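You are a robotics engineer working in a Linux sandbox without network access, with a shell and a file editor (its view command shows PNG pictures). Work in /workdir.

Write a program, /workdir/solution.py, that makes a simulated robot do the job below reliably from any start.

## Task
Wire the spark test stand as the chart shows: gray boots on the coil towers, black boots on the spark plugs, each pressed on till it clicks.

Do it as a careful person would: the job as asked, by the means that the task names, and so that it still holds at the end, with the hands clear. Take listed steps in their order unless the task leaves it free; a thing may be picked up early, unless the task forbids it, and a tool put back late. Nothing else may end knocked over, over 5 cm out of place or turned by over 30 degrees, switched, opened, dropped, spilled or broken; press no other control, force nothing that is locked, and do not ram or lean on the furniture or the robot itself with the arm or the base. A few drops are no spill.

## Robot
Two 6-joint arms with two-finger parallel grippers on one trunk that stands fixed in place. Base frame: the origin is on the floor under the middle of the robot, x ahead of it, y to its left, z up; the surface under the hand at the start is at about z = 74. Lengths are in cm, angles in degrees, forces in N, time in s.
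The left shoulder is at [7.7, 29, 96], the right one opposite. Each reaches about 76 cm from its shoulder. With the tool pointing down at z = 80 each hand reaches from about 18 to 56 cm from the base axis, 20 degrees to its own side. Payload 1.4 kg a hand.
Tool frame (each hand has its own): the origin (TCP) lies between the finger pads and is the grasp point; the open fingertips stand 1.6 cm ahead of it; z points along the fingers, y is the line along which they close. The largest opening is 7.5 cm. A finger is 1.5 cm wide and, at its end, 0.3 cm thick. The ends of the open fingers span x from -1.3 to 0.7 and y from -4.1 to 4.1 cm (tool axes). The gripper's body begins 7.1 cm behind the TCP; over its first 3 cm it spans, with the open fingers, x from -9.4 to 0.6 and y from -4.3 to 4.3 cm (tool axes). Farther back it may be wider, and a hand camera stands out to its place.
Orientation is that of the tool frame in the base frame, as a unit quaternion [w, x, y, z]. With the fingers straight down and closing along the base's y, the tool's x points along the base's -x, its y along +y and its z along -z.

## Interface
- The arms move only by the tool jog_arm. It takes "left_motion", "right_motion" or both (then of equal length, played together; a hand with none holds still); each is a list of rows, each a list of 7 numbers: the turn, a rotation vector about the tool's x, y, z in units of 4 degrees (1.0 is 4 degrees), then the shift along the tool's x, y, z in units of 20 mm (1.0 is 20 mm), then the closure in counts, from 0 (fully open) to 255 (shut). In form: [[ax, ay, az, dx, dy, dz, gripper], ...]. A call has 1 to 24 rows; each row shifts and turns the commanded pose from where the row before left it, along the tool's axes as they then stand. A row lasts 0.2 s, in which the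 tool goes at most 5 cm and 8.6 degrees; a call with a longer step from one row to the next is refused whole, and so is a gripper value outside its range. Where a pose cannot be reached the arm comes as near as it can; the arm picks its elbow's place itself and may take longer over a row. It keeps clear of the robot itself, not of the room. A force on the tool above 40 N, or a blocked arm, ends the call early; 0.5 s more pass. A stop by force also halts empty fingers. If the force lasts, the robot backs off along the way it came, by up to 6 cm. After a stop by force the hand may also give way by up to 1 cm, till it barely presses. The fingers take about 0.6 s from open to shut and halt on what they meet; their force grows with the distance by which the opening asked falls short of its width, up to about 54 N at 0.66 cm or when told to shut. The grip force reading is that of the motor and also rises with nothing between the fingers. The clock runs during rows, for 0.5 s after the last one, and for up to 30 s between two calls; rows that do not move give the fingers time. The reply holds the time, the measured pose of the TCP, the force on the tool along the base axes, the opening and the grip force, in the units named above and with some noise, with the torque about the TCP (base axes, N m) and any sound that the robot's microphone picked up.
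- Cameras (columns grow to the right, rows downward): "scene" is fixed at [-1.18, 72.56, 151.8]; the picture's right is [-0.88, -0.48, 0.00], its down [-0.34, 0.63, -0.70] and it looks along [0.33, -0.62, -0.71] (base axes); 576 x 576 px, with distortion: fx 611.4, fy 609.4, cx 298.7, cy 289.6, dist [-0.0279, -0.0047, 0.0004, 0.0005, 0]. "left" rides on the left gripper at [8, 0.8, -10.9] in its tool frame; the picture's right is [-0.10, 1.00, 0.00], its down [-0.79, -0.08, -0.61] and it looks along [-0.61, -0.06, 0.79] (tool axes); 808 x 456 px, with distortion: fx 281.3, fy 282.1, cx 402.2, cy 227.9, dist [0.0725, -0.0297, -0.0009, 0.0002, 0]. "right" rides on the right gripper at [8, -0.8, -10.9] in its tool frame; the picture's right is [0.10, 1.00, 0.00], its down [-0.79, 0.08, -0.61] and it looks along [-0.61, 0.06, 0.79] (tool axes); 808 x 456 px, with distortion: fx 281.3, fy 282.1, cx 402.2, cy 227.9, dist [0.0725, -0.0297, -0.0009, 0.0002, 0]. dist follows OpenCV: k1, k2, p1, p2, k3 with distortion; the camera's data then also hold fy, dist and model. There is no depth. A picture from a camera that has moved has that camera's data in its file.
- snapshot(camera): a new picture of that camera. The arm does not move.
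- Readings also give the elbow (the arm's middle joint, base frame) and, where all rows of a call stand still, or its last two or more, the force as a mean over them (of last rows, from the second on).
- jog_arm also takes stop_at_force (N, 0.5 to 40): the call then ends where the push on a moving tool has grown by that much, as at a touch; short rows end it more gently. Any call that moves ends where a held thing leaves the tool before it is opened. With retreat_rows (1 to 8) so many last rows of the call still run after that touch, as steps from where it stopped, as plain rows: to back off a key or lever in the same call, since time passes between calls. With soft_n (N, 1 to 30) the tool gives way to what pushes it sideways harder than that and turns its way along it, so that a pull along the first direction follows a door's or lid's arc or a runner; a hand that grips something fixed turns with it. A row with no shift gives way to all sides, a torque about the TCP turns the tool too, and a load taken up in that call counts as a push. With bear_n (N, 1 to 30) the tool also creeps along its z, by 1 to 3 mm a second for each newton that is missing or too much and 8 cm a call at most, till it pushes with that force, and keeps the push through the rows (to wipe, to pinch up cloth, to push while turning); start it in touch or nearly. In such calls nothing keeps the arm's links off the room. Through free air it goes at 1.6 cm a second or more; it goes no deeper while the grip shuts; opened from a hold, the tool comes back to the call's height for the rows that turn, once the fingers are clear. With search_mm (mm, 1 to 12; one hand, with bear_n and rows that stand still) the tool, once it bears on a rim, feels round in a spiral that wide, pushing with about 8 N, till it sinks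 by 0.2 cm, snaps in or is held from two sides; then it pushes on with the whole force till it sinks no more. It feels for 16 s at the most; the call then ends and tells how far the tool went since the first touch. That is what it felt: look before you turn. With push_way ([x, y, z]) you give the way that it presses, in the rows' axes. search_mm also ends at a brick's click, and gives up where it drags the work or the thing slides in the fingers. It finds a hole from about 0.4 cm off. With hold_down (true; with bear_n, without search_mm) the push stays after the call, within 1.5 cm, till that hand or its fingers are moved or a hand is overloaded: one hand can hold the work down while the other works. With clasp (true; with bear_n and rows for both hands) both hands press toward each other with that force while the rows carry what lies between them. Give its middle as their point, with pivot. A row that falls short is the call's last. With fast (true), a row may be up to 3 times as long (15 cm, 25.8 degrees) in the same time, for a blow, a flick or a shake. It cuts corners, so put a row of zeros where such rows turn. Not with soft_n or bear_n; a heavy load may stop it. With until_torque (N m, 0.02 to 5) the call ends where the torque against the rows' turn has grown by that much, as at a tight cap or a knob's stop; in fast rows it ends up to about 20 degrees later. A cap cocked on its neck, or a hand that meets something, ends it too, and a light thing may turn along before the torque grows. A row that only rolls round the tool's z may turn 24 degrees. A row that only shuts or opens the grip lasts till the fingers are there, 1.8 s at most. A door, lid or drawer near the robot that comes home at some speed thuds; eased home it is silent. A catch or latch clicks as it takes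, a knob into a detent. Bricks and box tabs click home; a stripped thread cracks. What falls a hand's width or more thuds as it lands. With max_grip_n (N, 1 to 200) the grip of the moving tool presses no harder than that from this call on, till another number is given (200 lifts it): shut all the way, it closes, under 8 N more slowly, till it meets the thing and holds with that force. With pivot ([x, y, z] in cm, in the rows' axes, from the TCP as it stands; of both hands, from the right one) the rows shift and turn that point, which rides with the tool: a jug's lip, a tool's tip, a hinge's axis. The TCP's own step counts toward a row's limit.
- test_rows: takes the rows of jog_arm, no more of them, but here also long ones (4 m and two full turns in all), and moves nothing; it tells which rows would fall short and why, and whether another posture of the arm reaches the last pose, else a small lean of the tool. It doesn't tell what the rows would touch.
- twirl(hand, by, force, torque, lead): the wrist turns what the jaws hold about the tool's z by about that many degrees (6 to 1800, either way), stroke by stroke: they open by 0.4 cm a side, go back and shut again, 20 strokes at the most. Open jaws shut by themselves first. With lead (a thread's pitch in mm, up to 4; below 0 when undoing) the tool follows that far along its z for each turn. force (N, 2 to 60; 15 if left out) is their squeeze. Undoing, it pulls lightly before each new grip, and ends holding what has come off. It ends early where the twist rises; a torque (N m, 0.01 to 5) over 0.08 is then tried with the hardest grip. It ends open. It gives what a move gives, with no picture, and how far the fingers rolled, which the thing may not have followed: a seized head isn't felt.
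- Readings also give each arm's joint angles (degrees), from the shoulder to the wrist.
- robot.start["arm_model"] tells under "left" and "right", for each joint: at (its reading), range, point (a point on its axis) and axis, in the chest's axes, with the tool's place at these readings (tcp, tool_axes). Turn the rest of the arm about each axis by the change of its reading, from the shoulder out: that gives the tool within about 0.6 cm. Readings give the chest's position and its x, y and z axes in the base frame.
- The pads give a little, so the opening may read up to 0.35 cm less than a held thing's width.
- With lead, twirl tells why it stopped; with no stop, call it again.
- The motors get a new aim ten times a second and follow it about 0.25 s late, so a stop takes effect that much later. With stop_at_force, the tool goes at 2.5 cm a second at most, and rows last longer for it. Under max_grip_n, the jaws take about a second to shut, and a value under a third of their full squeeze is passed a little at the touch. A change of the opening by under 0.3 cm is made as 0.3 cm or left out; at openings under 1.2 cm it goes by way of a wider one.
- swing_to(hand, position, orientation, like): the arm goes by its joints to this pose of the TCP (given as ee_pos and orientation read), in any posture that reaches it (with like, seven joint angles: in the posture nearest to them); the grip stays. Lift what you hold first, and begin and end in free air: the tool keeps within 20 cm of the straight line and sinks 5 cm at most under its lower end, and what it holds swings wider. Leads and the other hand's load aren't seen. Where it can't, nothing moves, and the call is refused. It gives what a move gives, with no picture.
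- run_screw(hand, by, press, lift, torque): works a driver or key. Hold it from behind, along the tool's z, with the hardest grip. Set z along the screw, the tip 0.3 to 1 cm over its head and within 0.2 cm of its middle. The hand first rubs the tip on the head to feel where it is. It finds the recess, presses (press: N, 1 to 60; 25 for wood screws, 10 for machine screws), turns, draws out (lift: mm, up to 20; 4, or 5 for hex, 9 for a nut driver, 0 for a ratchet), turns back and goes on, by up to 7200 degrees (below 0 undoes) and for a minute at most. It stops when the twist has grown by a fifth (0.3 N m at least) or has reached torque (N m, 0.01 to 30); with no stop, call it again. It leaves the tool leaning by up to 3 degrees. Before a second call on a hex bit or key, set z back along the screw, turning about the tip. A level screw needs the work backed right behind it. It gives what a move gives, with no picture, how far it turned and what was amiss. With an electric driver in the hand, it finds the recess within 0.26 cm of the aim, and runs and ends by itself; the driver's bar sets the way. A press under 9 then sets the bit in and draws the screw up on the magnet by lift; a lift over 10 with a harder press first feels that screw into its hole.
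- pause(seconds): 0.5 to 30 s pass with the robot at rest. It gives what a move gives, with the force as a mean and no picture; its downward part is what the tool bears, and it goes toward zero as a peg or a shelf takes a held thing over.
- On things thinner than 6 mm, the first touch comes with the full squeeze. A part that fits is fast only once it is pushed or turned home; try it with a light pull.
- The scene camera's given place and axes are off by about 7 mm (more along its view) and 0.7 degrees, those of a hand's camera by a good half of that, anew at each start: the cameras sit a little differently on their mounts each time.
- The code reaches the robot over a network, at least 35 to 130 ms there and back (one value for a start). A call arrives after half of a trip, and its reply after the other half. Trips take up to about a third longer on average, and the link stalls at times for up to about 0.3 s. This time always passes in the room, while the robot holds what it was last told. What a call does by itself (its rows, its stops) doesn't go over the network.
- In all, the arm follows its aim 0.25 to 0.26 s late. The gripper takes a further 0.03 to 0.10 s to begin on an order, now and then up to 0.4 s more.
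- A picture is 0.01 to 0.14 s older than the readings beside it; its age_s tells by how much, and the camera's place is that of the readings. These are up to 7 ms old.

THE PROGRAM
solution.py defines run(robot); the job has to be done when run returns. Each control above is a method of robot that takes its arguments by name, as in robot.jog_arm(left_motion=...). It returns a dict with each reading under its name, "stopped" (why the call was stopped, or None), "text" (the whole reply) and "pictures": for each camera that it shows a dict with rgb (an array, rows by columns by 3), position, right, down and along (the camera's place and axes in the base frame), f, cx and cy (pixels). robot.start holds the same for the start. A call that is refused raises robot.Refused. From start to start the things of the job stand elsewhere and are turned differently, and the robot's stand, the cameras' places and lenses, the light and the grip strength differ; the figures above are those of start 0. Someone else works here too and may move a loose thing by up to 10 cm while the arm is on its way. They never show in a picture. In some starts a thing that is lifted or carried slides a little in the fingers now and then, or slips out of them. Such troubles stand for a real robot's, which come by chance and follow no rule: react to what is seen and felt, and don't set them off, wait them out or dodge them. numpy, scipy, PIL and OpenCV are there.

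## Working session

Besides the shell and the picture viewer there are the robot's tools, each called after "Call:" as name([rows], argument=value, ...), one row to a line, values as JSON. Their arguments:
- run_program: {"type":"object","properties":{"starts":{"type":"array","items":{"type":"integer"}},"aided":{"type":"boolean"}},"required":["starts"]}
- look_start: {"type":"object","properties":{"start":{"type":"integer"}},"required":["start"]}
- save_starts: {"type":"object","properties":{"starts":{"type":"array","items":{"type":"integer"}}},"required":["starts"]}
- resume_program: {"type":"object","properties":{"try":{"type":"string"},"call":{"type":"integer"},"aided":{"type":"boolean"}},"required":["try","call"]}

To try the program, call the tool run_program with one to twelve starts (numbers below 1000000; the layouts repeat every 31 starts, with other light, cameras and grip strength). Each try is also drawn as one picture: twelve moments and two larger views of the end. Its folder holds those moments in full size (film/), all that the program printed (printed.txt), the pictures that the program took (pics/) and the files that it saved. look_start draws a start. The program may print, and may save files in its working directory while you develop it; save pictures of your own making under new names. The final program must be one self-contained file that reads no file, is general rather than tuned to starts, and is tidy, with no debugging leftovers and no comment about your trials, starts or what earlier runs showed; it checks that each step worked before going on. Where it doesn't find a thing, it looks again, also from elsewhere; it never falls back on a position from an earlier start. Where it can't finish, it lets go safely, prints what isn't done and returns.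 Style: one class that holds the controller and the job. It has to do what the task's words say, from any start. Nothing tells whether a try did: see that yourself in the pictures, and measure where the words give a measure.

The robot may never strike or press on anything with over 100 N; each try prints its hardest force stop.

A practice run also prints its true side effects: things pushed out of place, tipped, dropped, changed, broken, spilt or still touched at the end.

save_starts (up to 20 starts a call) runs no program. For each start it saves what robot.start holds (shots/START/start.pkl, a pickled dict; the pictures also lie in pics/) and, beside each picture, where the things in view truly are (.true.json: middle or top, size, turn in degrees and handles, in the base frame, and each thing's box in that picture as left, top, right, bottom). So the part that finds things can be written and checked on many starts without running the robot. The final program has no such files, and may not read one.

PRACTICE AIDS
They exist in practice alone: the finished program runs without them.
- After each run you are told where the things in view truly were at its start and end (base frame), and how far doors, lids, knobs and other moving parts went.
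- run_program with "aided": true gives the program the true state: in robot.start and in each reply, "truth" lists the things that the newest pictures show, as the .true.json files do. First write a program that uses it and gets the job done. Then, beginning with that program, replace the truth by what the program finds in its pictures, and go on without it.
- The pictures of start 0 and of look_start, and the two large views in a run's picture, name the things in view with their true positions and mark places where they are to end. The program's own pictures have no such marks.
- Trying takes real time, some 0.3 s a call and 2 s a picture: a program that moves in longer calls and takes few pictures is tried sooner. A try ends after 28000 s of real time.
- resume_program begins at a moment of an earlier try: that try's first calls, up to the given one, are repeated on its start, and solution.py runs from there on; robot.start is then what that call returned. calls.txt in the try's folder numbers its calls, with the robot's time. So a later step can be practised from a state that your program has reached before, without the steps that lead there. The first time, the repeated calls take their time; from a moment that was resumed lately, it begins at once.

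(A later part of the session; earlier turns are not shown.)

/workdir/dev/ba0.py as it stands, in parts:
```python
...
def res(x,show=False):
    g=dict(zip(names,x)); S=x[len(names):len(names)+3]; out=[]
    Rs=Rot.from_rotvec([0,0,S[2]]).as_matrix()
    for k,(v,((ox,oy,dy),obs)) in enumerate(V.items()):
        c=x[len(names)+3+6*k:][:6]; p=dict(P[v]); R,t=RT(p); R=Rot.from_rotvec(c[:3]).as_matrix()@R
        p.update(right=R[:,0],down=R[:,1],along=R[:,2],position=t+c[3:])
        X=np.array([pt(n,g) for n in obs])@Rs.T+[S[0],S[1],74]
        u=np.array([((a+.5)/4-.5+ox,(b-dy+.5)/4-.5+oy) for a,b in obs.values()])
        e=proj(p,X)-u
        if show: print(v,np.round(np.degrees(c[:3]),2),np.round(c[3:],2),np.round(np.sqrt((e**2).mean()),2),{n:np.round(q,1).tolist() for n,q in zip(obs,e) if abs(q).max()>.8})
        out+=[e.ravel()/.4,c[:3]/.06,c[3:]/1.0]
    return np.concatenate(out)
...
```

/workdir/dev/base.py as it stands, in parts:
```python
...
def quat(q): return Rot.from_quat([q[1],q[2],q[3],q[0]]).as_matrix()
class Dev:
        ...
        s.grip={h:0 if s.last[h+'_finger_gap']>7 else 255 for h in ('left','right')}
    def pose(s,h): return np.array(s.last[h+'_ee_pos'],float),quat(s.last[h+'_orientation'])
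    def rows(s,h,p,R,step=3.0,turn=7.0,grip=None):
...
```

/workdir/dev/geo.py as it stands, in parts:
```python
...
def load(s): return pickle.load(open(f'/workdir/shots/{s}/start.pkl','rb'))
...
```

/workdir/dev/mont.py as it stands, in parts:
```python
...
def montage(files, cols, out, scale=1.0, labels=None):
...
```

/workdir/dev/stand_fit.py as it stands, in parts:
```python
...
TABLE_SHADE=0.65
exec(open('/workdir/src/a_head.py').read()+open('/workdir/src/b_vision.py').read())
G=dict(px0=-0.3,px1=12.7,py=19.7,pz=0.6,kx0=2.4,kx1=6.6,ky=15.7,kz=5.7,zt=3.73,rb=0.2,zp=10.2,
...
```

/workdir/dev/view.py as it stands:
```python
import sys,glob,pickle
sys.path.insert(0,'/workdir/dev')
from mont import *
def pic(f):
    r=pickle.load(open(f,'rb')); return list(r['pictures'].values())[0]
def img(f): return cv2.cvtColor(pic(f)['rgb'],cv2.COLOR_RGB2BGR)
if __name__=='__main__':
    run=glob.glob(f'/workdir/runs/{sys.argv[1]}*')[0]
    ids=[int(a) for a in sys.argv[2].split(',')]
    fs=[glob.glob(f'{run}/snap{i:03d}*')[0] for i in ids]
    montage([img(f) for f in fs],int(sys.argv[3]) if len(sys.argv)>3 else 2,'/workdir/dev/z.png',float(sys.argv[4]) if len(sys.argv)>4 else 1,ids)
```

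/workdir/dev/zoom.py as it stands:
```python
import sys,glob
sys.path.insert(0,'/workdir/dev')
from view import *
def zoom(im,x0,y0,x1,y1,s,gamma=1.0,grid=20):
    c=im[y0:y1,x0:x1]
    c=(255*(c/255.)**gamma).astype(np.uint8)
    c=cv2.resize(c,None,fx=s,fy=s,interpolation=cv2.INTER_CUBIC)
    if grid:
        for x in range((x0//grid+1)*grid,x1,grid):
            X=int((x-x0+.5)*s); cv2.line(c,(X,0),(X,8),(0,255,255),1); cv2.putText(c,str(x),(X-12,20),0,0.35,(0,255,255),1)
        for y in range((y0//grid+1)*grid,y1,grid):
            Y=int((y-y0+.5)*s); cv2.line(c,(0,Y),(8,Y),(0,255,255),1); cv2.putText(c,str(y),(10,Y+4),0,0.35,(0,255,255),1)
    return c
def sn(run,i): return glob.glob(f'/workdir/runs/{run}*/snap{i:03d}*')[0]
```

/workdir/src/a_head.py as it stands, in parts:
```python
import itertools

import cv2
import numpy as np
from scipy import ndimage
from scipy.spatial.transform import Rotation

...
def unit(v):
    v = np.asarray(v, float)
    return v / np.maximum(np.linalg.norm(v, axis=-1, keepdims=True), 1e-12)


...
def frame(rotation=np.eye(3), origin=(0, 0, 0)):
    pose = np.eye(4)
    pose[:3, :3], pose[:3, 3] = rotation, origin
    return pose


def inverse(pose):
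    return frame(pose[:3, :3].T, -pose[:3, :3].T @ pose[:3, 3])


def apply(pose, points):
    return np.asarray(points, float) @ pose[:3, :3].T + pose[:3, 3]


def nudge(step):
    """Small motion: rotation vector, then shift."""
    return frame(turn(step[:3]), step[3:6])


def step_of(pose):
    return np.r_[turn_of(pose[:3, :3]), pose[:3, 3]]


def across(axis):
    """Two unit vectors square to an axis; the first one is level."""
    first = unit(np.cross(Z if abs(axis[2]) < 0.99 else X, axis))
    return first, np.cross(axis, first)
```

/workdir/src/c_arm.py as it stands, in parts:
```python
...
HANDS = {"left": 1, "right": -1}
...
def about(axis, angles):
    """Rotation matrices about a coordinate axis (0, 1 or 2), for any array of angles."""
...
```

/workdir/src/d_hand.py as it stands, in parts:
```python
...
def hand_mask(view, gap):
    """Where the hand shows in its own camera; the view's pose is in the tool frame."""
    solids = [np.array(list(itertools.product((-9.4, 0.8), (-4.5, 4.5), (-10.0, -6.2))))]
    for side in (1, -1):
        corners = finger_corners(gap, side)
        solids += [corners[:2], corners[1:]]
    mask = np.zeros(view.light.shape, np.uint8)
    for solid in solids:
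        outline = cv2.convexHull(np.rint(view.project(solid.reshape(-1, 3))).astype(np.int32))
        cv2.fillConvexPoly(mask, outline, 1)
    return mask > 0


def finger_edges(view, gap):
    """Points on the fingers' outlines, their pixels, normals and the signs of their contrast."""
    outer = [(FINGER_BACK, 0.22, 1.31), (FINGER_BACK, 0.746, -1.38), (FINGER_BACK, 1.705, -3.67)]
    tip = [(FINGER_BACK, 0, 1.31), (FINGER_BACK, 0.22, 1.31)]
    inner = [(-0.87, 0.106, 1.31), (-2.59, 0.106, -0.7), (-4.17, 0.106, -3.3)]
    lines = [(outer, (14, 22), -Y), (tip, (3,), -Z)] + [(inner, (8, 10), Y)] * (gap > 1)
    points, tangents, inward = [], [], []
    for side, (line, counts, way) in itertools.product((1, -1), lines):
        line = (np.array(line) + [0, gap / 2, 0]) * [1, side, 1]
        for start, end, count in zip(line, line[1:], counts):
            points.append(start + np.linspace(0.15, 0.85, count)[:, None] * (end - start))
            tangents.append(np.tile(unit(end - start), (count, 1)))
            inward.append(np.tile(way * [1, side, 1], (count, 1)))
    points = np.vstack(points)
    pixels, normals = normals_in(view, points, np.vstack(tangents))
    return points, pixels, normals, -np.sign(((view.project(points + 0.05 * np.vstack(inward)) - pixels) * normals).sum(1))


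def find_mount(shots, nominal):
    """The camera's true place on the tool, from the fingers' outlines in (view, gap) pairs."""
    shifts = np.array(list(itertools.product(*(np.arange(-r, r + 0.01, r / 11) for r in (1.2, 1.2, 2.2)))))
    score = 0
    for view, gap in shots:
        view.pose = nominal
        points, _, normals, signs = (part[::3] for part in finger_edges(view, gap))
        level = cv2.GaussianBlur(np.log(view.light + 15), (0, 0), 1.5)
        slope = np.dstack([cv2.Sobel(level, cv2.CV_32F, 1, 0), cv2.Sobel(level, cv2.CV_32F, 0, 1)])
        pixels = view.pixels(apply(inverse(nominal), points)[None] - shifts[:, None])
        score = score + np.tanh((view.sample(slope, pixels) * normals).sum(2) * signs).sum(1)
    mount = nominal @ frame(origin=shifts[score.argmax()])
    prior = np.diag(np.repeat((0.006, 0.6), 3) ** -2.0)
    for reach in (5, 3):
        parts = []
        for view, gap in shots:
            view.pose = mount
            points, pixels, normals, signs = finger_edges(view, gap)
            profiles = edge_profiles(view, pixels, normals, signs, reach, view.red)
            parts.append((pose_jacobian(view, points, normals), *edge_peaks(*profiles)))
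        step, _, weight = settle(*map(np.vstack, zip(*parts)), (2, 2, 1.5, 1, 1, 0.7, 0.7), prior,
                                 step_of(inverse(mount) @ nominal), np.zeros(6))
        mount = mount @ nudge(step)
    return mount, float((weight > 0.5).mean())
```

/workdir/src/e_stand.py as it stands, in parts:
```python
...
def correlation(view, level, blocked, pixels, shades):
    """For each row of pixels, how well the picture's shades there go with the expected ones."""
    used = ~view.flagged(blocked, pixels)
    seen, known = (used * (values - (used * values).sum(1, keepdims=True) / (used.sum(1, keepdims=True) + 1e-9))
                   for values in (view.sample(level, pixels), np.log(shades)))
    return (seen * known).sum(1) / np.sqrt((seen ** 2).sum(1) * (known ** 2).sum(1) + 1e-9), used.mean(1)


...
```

View /workdir/dev/z.png

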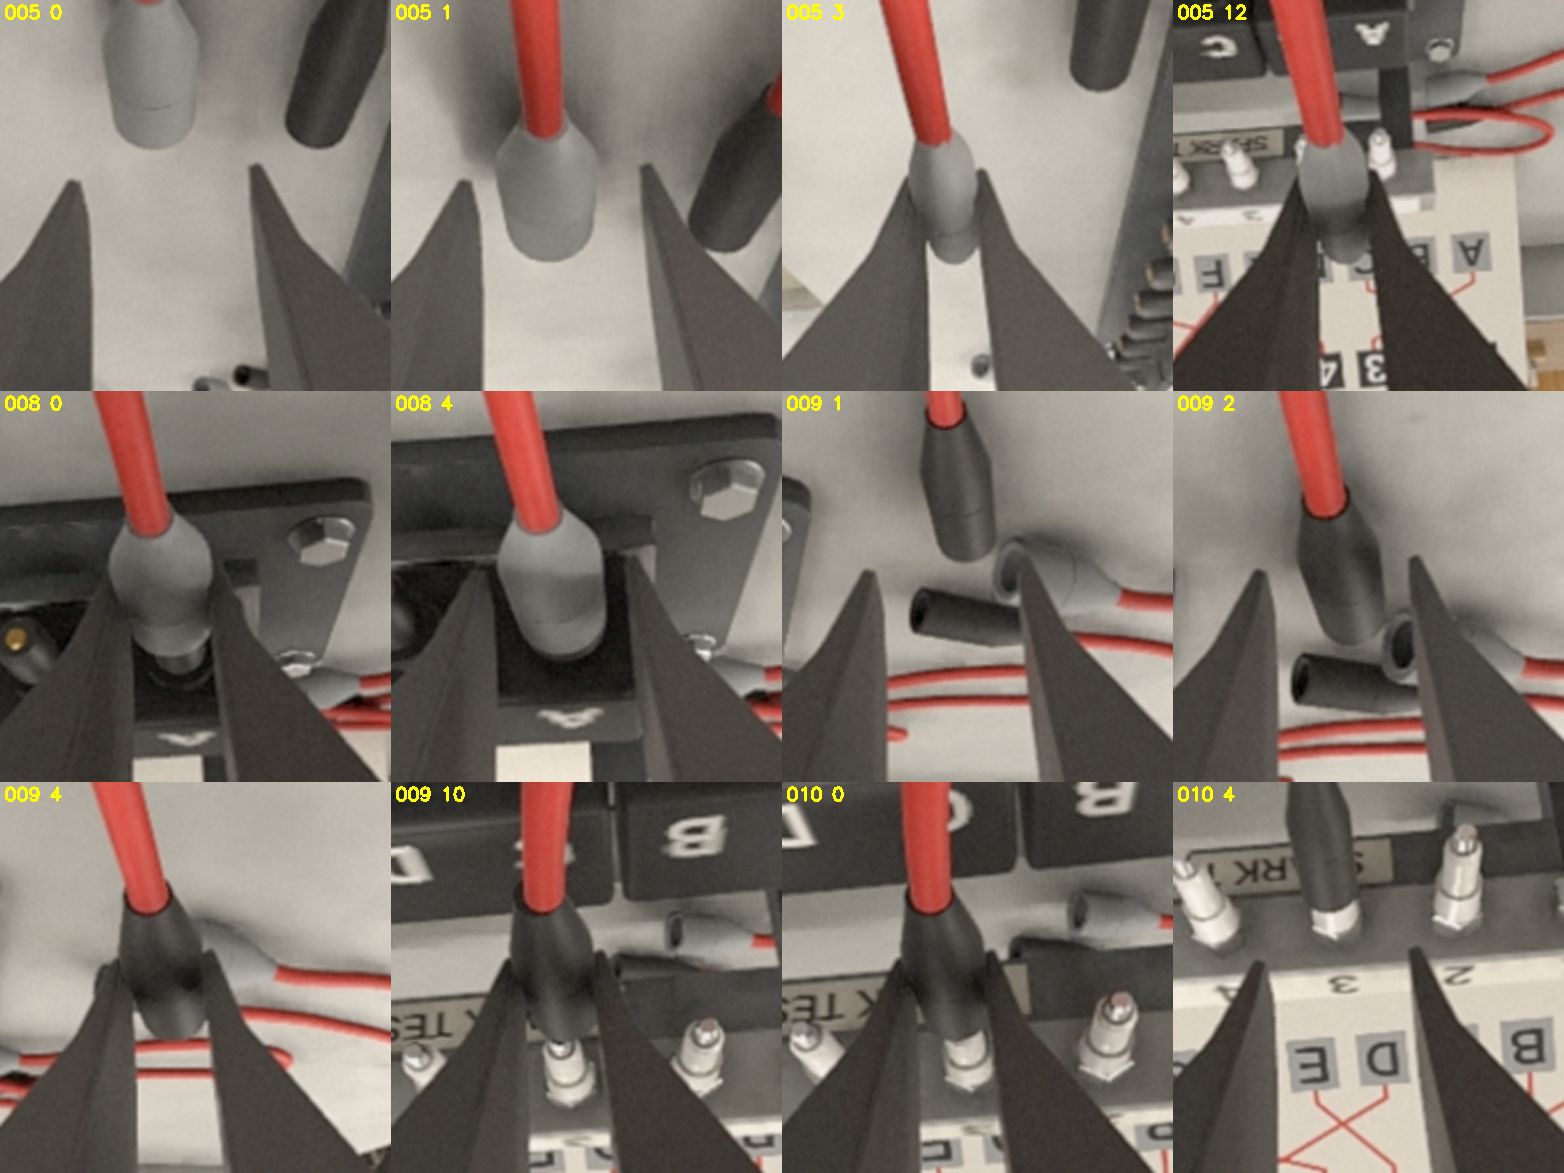

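```bash
cd /workdir; mkdir -p old; cp -r src old/src1; python - <<'E'
import re
def conv(s):
    s=re.sub(r'(\w+)\.project\(',r'project(\1, ',s)
    s=re.sub(r'(\w+)\.pixels\(',r'to_pixels(\1, ',s)
    s=re.sub(r'(\w+)\.rays\(',r'rays_of(\1, ',s)
    s=re.sub(r'\w+\.sample\(',r'sample(',s)
    s=re.sub(r'\w+\.flagged\(',r'flagged(',s)
    s=re.sub(r'(\w+)\.cast\(',r'cast(\1, ',s)
    s=re.sub(r'(\w+)\.edges\(',r'edges_of(\1, ',s)
    s=re.sub(r'(\w+)\.box\(',r'add_box(\1, ',s)
    s=re.sub(r'(\w+)\.turned\(',r'add_turned(\1, ',s)
    return s.replace('Model()','SimpleNamespace(boxes=[], cones=[])')
for f in ('d_hand','e_stand'):
    s=conv(open(f'src/{f}.py').read()); open(f'src/{f}.py','w').write(s)
s=open('src/a_head.py').read().replace("import itertools\n","import itertools\nfrom types import SimpleNamespace\n").replace("from scipy import ndimage\n","")
open('src/a_head.py','w').write(s)
E
cat > src/b_vision.py <<'E'


# ------------------------------------------------------------------ vision

TABLE_SHADE = 0.65


def view_of(picture):
    """A picture with its lens, the camera's pose and maps of lightness and of the leads' red."""
    left, _, right = np.linalg.svd(np.array([picture[k] for k in ("right", "down", "along")], float).T)
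    red, green, blue = np.moveaxis(cv2.GaussianBlur(np.asarray(picture["rgb"], np.float32), (0, 0), 0.6), 2, 0)
    excess = np.minimum((red - 2 * green + blue) / (red + 25), (red - blue) / (red + 25))
    redness = np.clip(excess / 0.5, 0, 1)
    return SimpleNamespace(
        focal=np.array([picture["f"], picture.get("fy", picture["f"])], float),
        centre=np.array([picture["cx"], picture["cy"]], float),
        dist=np.asarray(picture.get("dist", np.zeros(5)), float),
        pose=frame(left @ right, picture["position"]),
        light=(red + green + blue) / 3, redness=redness, red=redness > 0.5, hidden=np.zeros(red.shape, bool))


def to_pixels(view, local):
    """Pixels of points given in the camera's own frame; far outside if they are behind it."""
    depth = local[..., 2:]
    flat = local[..., :2] / np.maximum(depth, 1e-3)
    x, y = flat[..., 0], flat[..., 1]
    rr = np.minimum(x * x + y * y, 2.9)
    k1, k2, p1, p2, k3 = view.dist
    gain = 1 + rr * (k1 + rr * (k2 + rr * k3))
    bent = np.stack([x * gain + 2 * p1 * x * y + p2 * (rr + 2 * x * x),
                     y * gain + 2 * p2 * x * y + p1 * (rr + 2 * y * y)], axis=-1)
    return np.where(depth > 0.3, np.clip(bent, -9, 9) * view.focal + view.centre, -9999.0)


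def project(view, points):
    return to_pixels(view, (np.asarray(points, float) - view.pose[:3, 3]) @ view.pose[:3, :3])


def rays_of(view, pixels):
    """Unit rays through pixels, in the frame that the view's pose refers to."""
    pixels = np.asarray(pixels, float)
    local = np.concatenate([(pixels - view.centre) / view.focal, np.ones(pixels.shape[:-1] + (1,))], axis=-1)
    for _ in range(8):
        local[..., :2] += (pixels - to_pixels(view, local)) / view.focal
    return unit(local) @ view.pose[:3, :3].T


def at_height(view, pixels, height):
    rays, eye = rays_of(view, pixels), view.pose[:3, 3]
    return eye + rays * ((height - eye[2]) / np.minimum(rays[..., 2:], -1e-3))


def sample(image, pixels):
    spots = np.asarray(pixels, np.float32).reshape(-1, 2)
    padded = np.zeros((-(-max(len(spots), 1) // 1024) * 1024, 2), np.float32)
    padded[:len(spots)] = spots
    values = cv2.remap(image, padded.reshape(-1, 1024, 2), None, cv2.INTER_LINEAR, borderMode=cv2.BORDER_REPLICATE)
    return values.reshape((-1,) + image.shape[2:])[:len(spots)].reshape(pixels.shape[:-1] + image.shape[2:])


def flagged(mask, pixels):
    """Whether pixels lie on a mask or outside the picture."""
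    column, row = np.moveaxis(np.rint(pixels).astype(int), -1, 0)
    rows, columns = mask.shape
    outside = (column < 2) | (row < 2) | (column >= columns - 2) | (row >= rows - 2)
    return outside | mask[np.clip(row, 0, rows - 1), np.clip(column, 0, columns - 1)]


def grown(mask, pixels):
    kernel = cv2.getStructuringElement(cv2.MORPH_ELLIPSE, (2 * pixels + 1,) * 2)
    return cv2.dilate(mask.astype(np.uint8), kernel) > 0


def covered(view, solids):
    """Mask of convex solids, each given by its corners, that lie before the camera."""
    mask = np.zeros(view.light.shape, np.uint8)
    for solid in solids:
        pixels = project(view, np.reshape(solid, (-1, 3)))
        pixels = pixels[pixels[:, 0] > -9000]
        if len(pixels) > 2:
            cv2.fillConvexPoly(mask, cv2.convexHull(np.rint(pixels).astype(np.int32)), 1)
    return mask > 0


# A model is a set of boxes and cones, each with a shade from 0 (black) to 1 (white).

def add_box(model, x, y, z, shade, edges=True):
    model.boxes.append((np.array([x[0], y[0], z[0]]), np.array([x[1], y[1], z[1]]), shade, edges))


def add_turned(model, origin, axis, profile, shade, edges=True):
    for (s0, r0), (s1, r1) in zip(profile, profile[1:]):
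        if s1 > s0:
            model.cones.append((np.asarray(origin) + s0 * axis, axis, s1 - s0, r0, r1, shade, edges))


def cast(model, eye, rays):
    """Distance to, and shade of, what each ray meets first; the table's shade where it meets nothing."""
    rays = rays.astype(np.float32)
    low, high, box_shades, _ = map(np.array, zip(*model.boxes))
    slope = 1 / np.where(np.abs(rays) < 1e-9, 1e-9, rays)
    near, far = np.full((2, len(rays), len(low)), [[[0.0]], [[1e3]]], np.float32)
    for k in range(3):
        ends = [np.outer(slope[:, k], (side[:, k] - eye[k]).astype(np.float32)) for side in (low, high)]
        near, far = np.maximum(near, np.minimum(*ends)), np.minimum(far, np.maximum(*ends))

    base, axis, length, r0, r1, cone_shades, _ = map(np.array, zip(*model.cones))
    middle = base + axis * length[:, None] / 2 - eye
    bound = np.maximum(r0, r1) ** 2 + length ** 2 / 4
    ray, k = np.nonzero((middle ** 2).sum(1) - (rays @ middle.T) ** 2 < bound)
    offset, way = eye - base[k], rays[ray].astype(float)
    s, ds = (offset * axis[k]).sum(1), (way * axis[k]).sum(1) + 1e-12
    taper = ((r1 - r0) / length)[k]
    radius = r0[k] + taper * s
    a = 1 - ds ** 2 * (1 + taper ** 2)
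    b = (offset * way).sum(1) - s * ds - radius * taper * ds
    c = (offset ** 2).sum(1) - s ** 2 - radius ** 2
    enter, leave = np.sort([-s / ds, (length[k] - s) / ds], axis=0)
    wall = (-b - np.sqrt(np.maximum(b * b - a * c, 0))) / a
    hit = np.where((b * b > a * c) & (wall > enter) & (wall < leave), wall, 2e3)
    hit = np.where(a * enter ** 2 + 2 * b * enter + c < 0, enter, hit)
    cones = np.full((len(rays), len(base)), 2e3, np.float32)
    cones[ray, k] = np.where(hit > 0, hit, 2e3)

    reach = np.hstack([np.full((len(rays), 1), 1e3, np.float32), np.where(near < far, near, 2e3), cones])
    first = reach.argmin(axis=1)
    return reach[np.arange(len(rays)), first], np.r_[TABLE_SHADE, box_shades, cone_shades][first]


def turned_edges(eye, base, axis, length, r0, r1, along=3, around=10):
    """For each cone: points and tangents on its two outlines, then on its two rims."""
    offset = eye - base
    s = (offset * axis).sum(1)
    flat = offset - s[:, None] * axis
    toward = unit(flat)
    aside = np.cross(axis, toward)
    cosine = np.clip((r0 + (r1 - r0) / length * s) / (np.linalg.norm(flat, axis=1) + 1e-9), -1, 1)[:, None]
    share = ((np.arange(along) + 0.5) / along)[None, :, None]
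    angle = ((np.arange(around) + 0.5) * 2 * np.pi / around)[None, :, None]
    tip = base + axis * length[:, None]
    points, tangents = [], []
    for sign in (1, -1):
        radial = cosine * toward + sign * np.sqrt(1 - cosine ** 2) * aside
        start, end = base + r0[:, None] * radial, tip + r1[:, None] * radial
        points.append(start[:, None] + share * (end - start)[:, None])
        tangents.append(np.repeat(unit(end - start)[:, None], along, axis=1))
    for middle, radius in ((base, r0), (tip, r1)):
        radial = np.cos(angle) * toward[:, None] + np.sin(angle) * aside[:, None]
        points.append(middle[:, None] + radius[:, None, None] * radial)
        tangents.append(np.cross(axis[:, None], radial))
    return np.concatenate(points, axis=1), np.concatenate(tangents, axis=1)


def edges_of(model, eye):
    """Points and tangents along all edges and outlines as seen from the eye, hidden or not."""
    outline = turned_edges(eye, *map(np.array, zip(*(cone[:5] for cone in model.cones if cone[6]))))
    points, tangents = [outline[0].reshape(-1, 3)], [outline[1].reshape(-1, 3)]
    for (low, high, _, drawn), k in itertools.product(model.boxes, range(3)):
        if drawn and high[k] - low[k] > 1.5:
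            count, i, j = int(1.5 * (high[k] - low[k] - 0.77)), (k + 1) % 3, (k + 2) % 3
            for u, v in itertools.product((low[i], high[i]), (low[j], high[j])):
                line = np.zeros((count, 3))
                line[:, k], line[:, i], line[:, j] = np.linspace(low[k] + 0.6, high[k] - 0.6, count), u, v
                points.append(line)
                tangents.append(np.tile(np.eye(3)[k], (count, 1)))
    return np.vstack(points), np.vstack(tangents)


def normals_in(view, points, tangents):
    """Pixels of edge points and the edges' unit normals in the picture."""
    pixels = project(view, points)
    way = unit(project(view, points + 0.02 * tangents) - pixels)
    return pixels, np.stack([-way[:, 1], way[:, 0]], axis=1)


def clear_edges(view, model, blocked):
    """The model's edges that show with contrast: their points, tangents and signs."""
    eye = view.pose[:3, 3]
    points, tangents = edges_of(model, eye)
    pixels, normals = normals_in(view, points, tangents)
    index = np.flatnonzero(~flagged(blocked, pixels))
    distance = np.linalg.norm(points[index] - eye, axis=1)
    index = index[cast(model, eye, unit(points[index] - eye))[0] > distance - 0.25]
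    beside = pixels[index, None] + np.array([-2.2, -0.5, 0.5, 2.2])[:, None] * normals[index, None]
    shade = cast(model, eye, rays_of(view, beside).reshape(-1, 3))[1].reshape(-1, 4)
    inner, outer = shade[:, 2] - shade[:, 1], shade[:, 3] - shade[:, 0]
    keep = (np.abs(inner) > 0.21) & (outer * np.sign(inner) > 0.21)
    return points[index[keep]], tangents[index[keep]], np.sign(inner[keep])


def edge_peaks(image, pixels, normals, signs, span, blocked, least=0.03):
    """Offsets and strengths (0 to 1) of edges along each normal; a sign of 0 takes either contrast."""
    offsets = np.arange(-span - 1, span + 1.01, 0.5)
    spots = pixels[:, None] + offsets[:, None] * normals[:, None]
    sideways = np.stack([normals[:, 1], -normals[:, 0]], axis=1)[:, None]
    level = sum(sample(image, spots + k * sideways) for k in (-1, 0, 1)) / 3
    rise = level[:, 4:] - level[:, :-4]
    slope = np.where(signs[:, None] == 0, np.abs(rise), rise * signs[:, None])
    contrast = np.where(flagged(blocked, spots[:, 2:-2]), 0, slope / (level[:, 4:] + level[:, :-4] + 20))[:, 1:-1]
    before, here, after = slope[:, :-2], slope[:, 1:-1], slope[:, 2:]
    peak = (here >= before) & (here > after) & (contrast > least)
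    shift = 0.25 * (before - after) / np.minimum(before - 2 * here + after, -1e-6)
    strength = np.where(peak, np.tanh(contrast / (4 * least)), 0)
    best = np.argsort(-strength, axis=1)[:, :8]
    return (np.take_along_axis(offsets[3:-3] + np.clip(shift, -0.5, 0.5), best, axis=1),
            np.take_along_axis(strength, best, axis=1))


def settle(jacobian, places, strength, widths, prior, pull, step):
    """Parameter step that brings edges onto peaks, by softly matching them at shrinking widths.

    prior is the information matrix and pull the step that it favours. Returns the step, the
    information that the edges give, and each edge's weight.
    """
    for width in widths:
        miss = places - (jacobian @ step)[:, None]
        belief = strength * np.exp(-0.5 * (miss / width) ** 2)
        total = belief.sum(axis=1)
        weight = total / (total + 0.15)
        aim = (belief * places).sum(axis=1) / np.maximum(total, 1e-9)
        scaled = jacobian.T * (weight / (width + 0.4) ** 2)
        step = np.linalg.solve(scaled @ jacobian + prior, scaled @ aim + prior @ pull)
    return step, scaled @ jacobian, weight


def motion_jacobian(view, pose, points, normals):
    """How far edge points move along their normals as they are nudged with a pose, in its own axes."""
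    local, pixels = apply(inverse(pose), points), project(view, points)
    return np.stack([((project(view, apply(pose @ nudge(1e-4 * e), local)) - pixels) * normals).sum(1) / 1e-4
                     for e in np.eye(6)], axis=1)


def track(view, model, blocked, span, expected, covariance):
    """Refine the view's pose on the model's edges, given the pose that is expected and how surely.

    Returns the share of edges found, their number and the information that they give.
    """
    prior = np.linalg.inv(covariance)
    result = 0.0, 0, np.zeros((6, 6))
    for reach in (span, 4):
        points, tangents, signs = clear_edges(view, model, blocked)
        if len(points) < 25:
            break
        pixels, normals = normals_in(view, points, tangents)
        jacobian = -motion_jacobian(view, view.pose, points, normals)
        places, strength = edge_peaks(view.light, pixels, normals, signs, reach, blocked)
        start, widths = np.zeros(6), (1.2, 1.2, 0.9, 0.7, 0.7, 0.6, 0.6)
        if reach > 4:
            grid = np.arange(-0.7 * reach, 0.71 * reach, 1.4) / view.focal[0]
            steps = np.array([(a, b, 0, 0, 0, 0) for a in grid for b in grid])
            miss = places[None].astype(np.float32) - (steps @ jacobian.T)[:, :, None].astype(np.float32)
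            start = steps[(strength * (np.abs(miss) < 2)).max(axis=2).sum(axis=1).argmax()]
            widths = (3, 3, 2.2, 2.2, 1.6, 1.6, 1.2, 1.2, 0.9, 0.9)
        pull = step_of(inverse(view.pose) @ expected)
        step, information, weight = settle(jacobian, places, strength, widths, prior, pull, start)
        view.pose = view.pose @ nudge(step)
        result = float((weight > 0.5).mean()), int((weight > 0.5).sum()), information
    return result
E
python - <<'E'
s=open('/workdir/src/d_hand.py').read()
a=s.index("    mask = np.zeros(view.light.shape"); b=s.index("def finger_edges")
s=s[:a]+"    return covered(view, solids)\n\n\n"+s[b:]
s=s.replace("""            profiles = edge_profiles(view, pixels, normals, signs, reach, view.red)
            parts.append((pose_jacobian(view, points, normals), *edge_peaks(*profiles)))
""","""            parts.append((-motion_jacobian(view, mount, points, normals),
                          *edge_peaks(view.light, pixels, normals, signs, reach, view.red)))
""")
open('/workdir/src/d_hand.py','w').write(s)
E
cat > src/f_boots.py <<'E'


# ------------------------------------------------------------------- boots
# A boot's frame has its origin where the cable enters it, and x toward its mouth.

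CABLE = 0.35
PROFILE = {"gray": np.array([(0, 0.45), (1.5, 1.0), (4.2, 1.0)]),
           "black": np.array([(0, 0.45), (1.8, 0.83), (5.2, 0.83)])}
END_PROBES = np.array([  # along the boot, toward the eye, aside, and how much red there speaks for a cable's end
    (-0.2, 0.35, 0, 2), (-0.8, 0.35, 0, 1), (-1.4, 0.3, 0, 1), (-2.0, 0.3, 0, 0.6),
    (-0.3, 0.2, 0.2, 1), (-0.3, 0.2, -0.2, 1), (-1.5, 0.2, 0.2, 0.7), (-1.5, 0.2, -0.2, 0.7),
    (0.25, 0.5, 0, -2.5), (0.9, 0.7, 0, -1.5), (1.8, 0.9, 0, -1), (2.7, 0.9, 0, -1), (3.6, 0.9, 0, -1),
    (-0.4, 0, 0.6, -0.5), (-0.4, 0, -0.6, -0.5), (-1.5, 0, 0.6, -0.5), (-1.5, 0, -0.6, -0.5)])


def boot_at(kind, junction, axis, spread):
    """A boot and its uncertainty; spread is of its pitch, yaw (degrees) and place along, aside and up."""
    scale = np.r_[1e-3, np.radians(spread[:2]), spread[2:]]
    return SimpleNamespace(kind=kind, pose=frame(np.column_stack([axis, *across(axis)]), junction),
                           covariance=np.diag(scale ** 2))


def loosened(boot, degrees, cm):
    extra = np.diag(np.r_[0, np.radians([degrees] * 2), [cm] * 3] ** 2)
    return SimpleNamespace(kind=boot.kind, pose=boot.pose, covariance=boot.covariance + extra)


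def carried(pose, boot):
    """The same boot in another frame."""
    return SimpleNamespace(kind=boot.kind, pose=pose @ boot.pose, covariance=boot.covariance)


def length_of(kind):
    return PROFILE[kind][-1, 0]


def along(boot, distance):
    return boot.pose[:3, 3] + np.multiply.outer(distance, boot.pose[:3, 0])


def boot_hull(boot):
    ring = np.array([(0, np.cos(a), np.sin(a)) for a in np.arange(10) * np.pi / 5])
    return apply(boot.pose, np.vstack([s * X + r * ring for s, r in PROFILE[boot.kind]]))


def probe_pixels(view, junctions, axes, probes):
    offset = view.pose[:3, 3] - junctions
    toward = unit(offset - axes * (offset * axes).sum(1, keepdims=True))
    return project(view, junctions[:, None] + probes[:, :3] @ np.stack([axes, toward, np.cross(axes, toward)], 1))


def end_score(view, junctions, axes):
    """How well, up to 1, a red cable ends at each junction, coming along its axis."""
    pixels = probe_pixels(view, junctions, axes, END_PROBES)
    weights = END_PROBES[:, 3]
    unknown = flagged(view.hidden, pixels)
    redness = np.where(unknown, 0.4 * (END_PROBES[:, 0] < 1), np.clip(1.5 * sample(view.redness, pixels), 0, 1))
    return redness @ weights / weights[weights > 0].sum()


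def shade_of(view, boot):
    """The boot's lightness as a share of that of the table about it."""
    body = probe_pixels(view, boot.pose[None, :3, 3], boot.pose[None, :3, 0],
                        np.array([(s, 0.6, y) for s in np.arange(0.7, 3.6, 0.4) for y in (-0.3, 0.3)]))[0]
    around = project(view, along(boot, 2.0) * [1, 1, 0] + np.array(list(itertools.product(*[range(-6, 7, 2)] * 2, [0]))))
    body, around = (sample(view.light, p[~flagged(view.hidden | view.red, p)]) for p in (body, around))
    return np.median(body) / np.percentile(around, 75) if len(body) > 4 and len(around) > 4 else np.nan


def boot_edges(view, boot):
    """Outline points and tangents of the boot and its cable, a point inside for each, and which are the cable's."""
    stations, radii = np.vstack([(-1.7, CABLE), (0, CABLE), PROFILE[boot.kind]]).T
    first, last = np.array([0, 2, 3]), np.array([1, 3, 4])
    points, tangents = turned_edges(view.pose[:3, 3], along(boot, stations[first]), np.tile(boot.pose[:3, 0], (3, 1)),
                                    stations[last] - stations[first], radii[first], radii[last], along=5, around=16)
    eye = apply(inverse(boot.pose), view.pose[:3, 3])
    taper = (radii[3] - radii[2]) / stations[3]
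    near_arc, far_arc = np.array([0, 1, 2, 13, 14, 15]), np.arange(5, 11)
    shown = np.zeros(points.shape[:2], bool)
    shown[:, :10] = True
    shown[1] &= abs(radii[2] + taper * eye[0]) < 0.9 * np.hypot(eye[1], eye[2])
    shown[0, 26 + near_arc] = True
    shown[2, 26 + (near_arc if eye[0] < stations[-1] else far_arc)] = True
    cone = np.nonzero(shown)[0]
    return points[shown], tangents[shown], along(boot, (stations[first] + stations[last])[cone] / 2), cone == 0


def fit_boot(view, boot):
    """The boot refined on one picture, with how well its cable's end (match) and outline (share) show."""
    random, prior = np.random.default_rng(0), np.linalg.inv(boot.covariance)
    mean, spread = np.zeros(6), boot.covariance
    for count in (2500, 600, 400):
        steps = np.vstack([mean, random.multivariate_normal(mean, spread, count)])
        axes = Rotation.from_rotvec(steps[:, :3]).apply(X) @ boot.pose[:3, :3].T
        merit = end_score(view, apply(boot.pose, steps[:, 3:]), axes) - 0.012 * ((steps @ prior) * steps).sum(1)
        best = steps[np.argsort(-merit)[:20]]
        mean, spread = best[0], 0.5 * np.cov(best.T) + 0.02 * boot.covariance
    found = SimpleNamespace(kind=boot.kind, pose=boot.pose @ nudge(mean))
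    beside_red = view.hidden | grown(view.red, 2)
    for reach, widths in ((6, (3, 3, 2, 2, 1.5)), (4, (1.5, 1.2, 1, 0.8, 0.8))):
        points, tangents, inside, cable = boot_edges(view, found)
        pixels, normals = normals_in(view, points, tangents)
        inward = np.sign(((project(view, inside) - pixels) * normals).sum(1))
        red = edge_peaks(100 * view.redness, pixels, normals, inward, reach, view.hidden, 0.08)
        body = edge_peaks(view.light, pixels, normals, -inward * (boot.kind == "black"), reach, beside_red, 0.012)
        places, strength = (np.where(cable[:, None], a, b) for a, b in zip(red, body))
        step, information, weight = settle(motion_jacobian(view, found.pose, points, normals), places, strength,
                                           widths, prior, step_of(inverse(found.pose) @ boot.pose), np.zeros(6))
        found.pose = found.pose @ nudge(step)
    found.covariance = np.linalg.inv(prior + information)
    found.match = float(end_score(view, found.pose[None, :3, 3], found.pose[None, :3, 0])[0])
    found.share = float((weight > 0.5)[~cable].sum() / max((~cable & ~flagged(beside_red, pixels)).sum(), 12))
    return found


def loose_boots(view, within=48.0):
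    """All boots that lie on the table and show in the view."""
    spots = at_height(view, np.argwhere(view.red & ~view.hidden)[:, ::-1], 1.0)
    spots = spots[np.linalg.norm(spots - view.pose[:3, 3], axis=1) < within]
    spots = np.unique(np.rint(spots * 4), axis=0) / 4
    if not len(spots):
        return []
    headings = about(2, np.radians(np.arange(0, 360, 12)))[:, :, 0]
    scores = np.array([end_score(view, spots, np.tile(axis, (len(spots), 1))) for axis in headings])
    score, heading = scores.max(axis=0), headings[scores.argmax(axis=0)]
    boots = []
    while score.max() > 0.62:
        k = score.argmax()
        score[(np.linalg.norm(spots - spots[k], axis=1) < 1.2) & (heading @ heading[k] > 0)] = 0
        boot = boot_at("gray", spots[k], heading[k], (5, 10, 0.4, 0.4, 0.2))
        shade = shade_of(view, boot)
        boot.kind = "black" if shade < 0.56 else "gray"
        if np.isfinite(shade):
            boot = fit_boot(view, boot)
            if boot.match > 0.6 and boot.share > 0.4:
                boots.append(boot)
    return boots
E
cat > dev/lib.py <<'E'
import sys; sys.path.insert(0,'/workdir/dev')
import glob,pickle,time,json
from zoom import zoom,sn,pic,img,montage
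from base import quat
for _f in sorted(glob.glob('/workdir/src/[a-w]_*.py')): exec(compile(open(_f).read(),_f,'exec'))
np.set_printoptions(precision=2,suppress=True,linewidth=200)
def rpose(r,h): return frame(quat(r[h+'_orientation']),r[h+'_ee_pos'])
def View(p):
    v=view_of(p); v.rgb=p['rgb']; v.read=v.pose.copy(); return v
def survey(s):
    out=[]
    for h,p,r in pickle.load(open(glob.glob(f'/workdir/runs/*_start{s}/survey.pkl')[0],'rb')):
        p['rgb']=cv2.imdecode(p['rgb'],1); out.append((h,p,r))
    return out
def bgr(v,s=1,g=.75): return cv2.resize((255*(v.rgb[...,::-1]/255.)**g).astype(np.uint8),None,fx=s,fy=s,interpolation=cv2.INTER_CUBIC)
def dots(im,px,s,col,r=1):
    for u in px.reshape(-1,2):
        if abs(u).max()<5000: cv2.circle(im,tuple(np.rint((u+.5)*s-.5).astype(int)),r,col,-1)
def show(ims,cols=2,scale=1,labels=None): montage(ims,cols,'/workdir/dev/z.png',scale,labels)
def draw_boot(im,v,b,s,text=True):
    dots(im,project(v,boot_edges(v,b)[0]),s,(0,255,0) if b.kind=='gray' else (255,200,0),1)
    u=project(v,along(b,length_of(b.kind)+1))
    if text and hasattr(b,'match') and abs(u).max()<3000: cv2.putText(im,f'{b.match:.2f} {b.share:.2f}',tuple((u*s).astype(int)),0,.4,(255,0,255),1)
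E
cat > dev/t14.py <<'E'
from lib import *
items=pickle.load(open('items.pkl','rb'))
ims=[]
for s in map(int,sys.argv[1].split(',')):
  S=survey(s)
  for h in HANDS:
    shots=[(p,r) for hh,p,r in S if hh==h]
    for it in items:
        if it['s']==s and it['h']==h and it['k'] in eval(sys.argv[2]):
            p,r=shots[it['k']]; v=View(p); v.pose=it['M']; v.hidden=grown(hand_mask(v,r[h+'_finger_gap']),2); v.pose=it['pose']
            t=time.time(); B=loose_boots(v); print(s,h,it['k'],round(time.time()-t,2),[(b.kind[0],b.pose[:3,3].round(1).tolist(),round(float(shade_of(v,b)),2)) for b in B])
            im=bgr(v,1)
            for b in B: draw_boot(im,v,b,1)
            ims.append(im[:300])
show(ims,2)
E
cd dev; python t14.py 0,2,3,5,6 '(1,)'
```

```text
0 left 1 1.1 [('g', [-6.2, 18.4, 0.9], 0.97), ('b', [-1.8, 17.4, 0.9], 0.28), ('b', [4.3, 30.3, 0.9], 0.23), ('g', [-6.6, 30.9, 1.0], 0.91), ('g', [1.6, 38.2, 0.9], 0.77), ('g', [1.2, 29.2, 1.0], 0.81), ('g', [2.1, 40.9, 1.0], 0.74), ('g', [-5.6, 27.7, 1.0], 0.88), ('g', [-3.7, 31.5, 1.0], 0.91), ('g', [-6.2, 21.0, 1.0], 0.87), ('g', [-5.3, 21.9, 1.0], 0.99), ('g', [-1.9, 20.1, 1.0], 0.82), ('g', [3.3, 31.0, 1.0], 0.63)]
0 right 1 1.01 [('g', [-9.4, -26.5, 1.0], 0.9), ('b', [-6.7, -30.1, 1.0], 0.3), ('b', [-18.1, -36.2, 1.0], 0.35), ('g', [-8.8, -32.6, 1.0], 0.84), ('g', [-9.4, -34.4, 1.0], 0.88), ('g', [-4.9, -41.4, 1.0], 0.87), ('g', [-10.0, -28.0, 1.0], 0.57)]
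2 left 1 0.77 [('g', [-11.3, 15.0, 1.0], 0.94), ('b', [-6.9, 14.8, 1.0], 0.28), ('g', [-6.6, 27.0, 1.0], 0.81), ('g', [-7.3, 29.0, 1.0], 0.61), ('g', [-2.9, 36.6, 1.0], 0.93), ('g', [-5.1, 24.5, 1.0], 0.81)]
2 right 1 0.37 [('g', [-8.7, -22.1, 1.0], 0.81), ('g', [2.0, -31.3, 0.9], 0.87), ('g', [9.0, -24.8, 1.0], 1.01), ('g', [4.6, -29.2, 0.9], 0.29), ('g', [-8.1, -23.3, 1.0], 0.83), ('g', [-1.9, -29.0, 1.0], 0.92), ('g', [-1.5, -31.2, 1.0], 0.89), ('g', [-1.4, -33.5, 1.0], 0.74), ('g', [-6.4, -31.2, 1.0], 0.95), ('b', [11.2, -25.7, 1.0], 0.27)]
3 left 1 1.02 [('g', [-12.5, 25.7, 1.0], 0.68), ('g', [-6.7, 15.2, 1.0], 0.94), ('b', [-2.3, 15.8, 1.0], 0.31), ('b', [-8.3, 24.5, 1.0], 0.28), ('g', [-8.1, 26.8, 1.0], 0.87), ('g', [-8.1, 25.9, 1.0], 0.8), ('g', [-2.9, 19.1, 1.0], 0.84), ('g', [-2.3, 22.4, 1.0], 0.83), ('g', [-6.8, 19.1, 1.0], 0.87), ('g', [-6.5, 15.6, 1.2], 0.91)]
3 right 1 0.89 [('g', [-5.7, -32.8, 1.0], 0.89), ('b', [-2.2, -29.5, 0.9], 0.28), ('b', [7.0, -25.1, 0.9], 0.28), ('g', [8.8, -32.4, 1.0], 0.86), ('g', [6.4, -25.8, 1.0], 0.84)]
5 left 1 0.82 [('g', [-9.9, 14.8, 1.0], 0.96), ('b', [-5.9, 13.3, 1.0], 0.28), ('b', [-3.3, 20.9, 0.9], 0.3), ('g', [16.0, 26.4, 1.0], 0.74), ('g', [-7.1, 22.8, 1.0], 0.97), ('g', [-8.2, 18.5, 1.0], 1.0), ('g', [-6.7, 21.6, 1.0], 0.97), ('g', [-5.7, 14.7, 1.0], 0.85), ('g', [16.0, 26.6, 1.0], 0.77), ('g', [-2.7, 23.2, 1.0], 0.82), ('g', [-4.1, 24.4, 1.0], 0.9), ('g', [-4.2, 24.4, 1.0], 0.91)]
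5 right 1 0.75 [('g', [-7.3, -23.3, 1.0], 0.85), ('b', [6.4, -27.6, 0.9], 0.3), ('b', [14.1, -26.5, 0.9], 0.29), ('g', [9.8, -26.7, 1.0], 0.85), ('g', [2.0, -28.2, 1.0], 0.89), ('b', [-2.7, -23.6, 1.0], nan), ('g', [-4.6, -32.4, 1.0], 0.93), ('g', [10.2, -28.1, 1.0], 0.93), ('g', [2.9, -37.2, 1.0], 0.96), ('g', [14.4, -27.8, 1.0], 1.09), ('g', [-0.3, -30.4, 1.0], 0.77), ('g', [-1.3, -26.8, 1.0], 0.95), ('g', [3.1, -37.7, 1.0], 0.96), ('g', [9.1, -39.2, 0.9], nan)]
6 left 1 0.83 [('g', [-14.2, 22.0, 1.0], 0.96), ('g', [-0.4, 30.6, 1.0], 0.81), ('b', [3.8, 30.0, 1.0], 0.25), ('b', [-10.1, 23.6, 1.0], 0.3), ('g', [-18.7, 30.5, 1.0], 0.62), ('g', [-19.2, 35.3, 1.1], 0.55), ('g', [-19.3, 34.5, 1.0], 0.65), ('g', [-14.4, 23.6, 1.0], 0.84), ('g', [-14.2, 32.9, 1.0], 0.95), ('g', [-10.4, 25.0, 1.0], 0.84), ('g', [-19.0, 31.8, 1.0], 0.83), ('g', [-0.8, 33.3, 1.0], 0.7), ('g', [-15.8, 24.5, 0.9], 0.83), ('g', [9.0, 30.2, 1.0], 0.81), ('g', [-16.4, 26.5, 1.0], 0.89), ('g', [-16.9, 27.0, 1.0], 0.61), ('g', [-17.8, 28.7, 1.0], 0.94), ('g', [3.9, 30.0, 0.9], 0.26), ('g', [3.6, 31.9, 1.0], 0.7), ('g', [-0.2, 30.7, 1.0], 0.89), ('g', [-0.8, 34.4, 1.0], 0.73), ('g', [9.8, 30.9, 1.0], 0.94)]
6 right 1 0.64 [('g', [-8.4, -18.2, 1.0], 0.86), ('g', [0.5, -31.1, 1.0], 0.97), ('g', [3.1, -36.6, 1.0], 0.96), ('g', [0.1, -31.1, 1.1], 0.78), ('g', [3.2, -36.4, 1.0], 0.97), ('g', [-3.0, -20.7, 1.0], 0.95), ('g', [-1.6, -21.4, 1.0], 0.94), ('g', [-7.0, -20.2, 1.0], 0.92), ('g', [-8.5, -18.3, 1.1], 0.81), ('g', [-4.7, -16.1, 1.1], nan), ('g', [-2.1, -20.3, 1.0], 0.96), ('g', [-0.9, -22.5, 1.0], 0.92)]
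```

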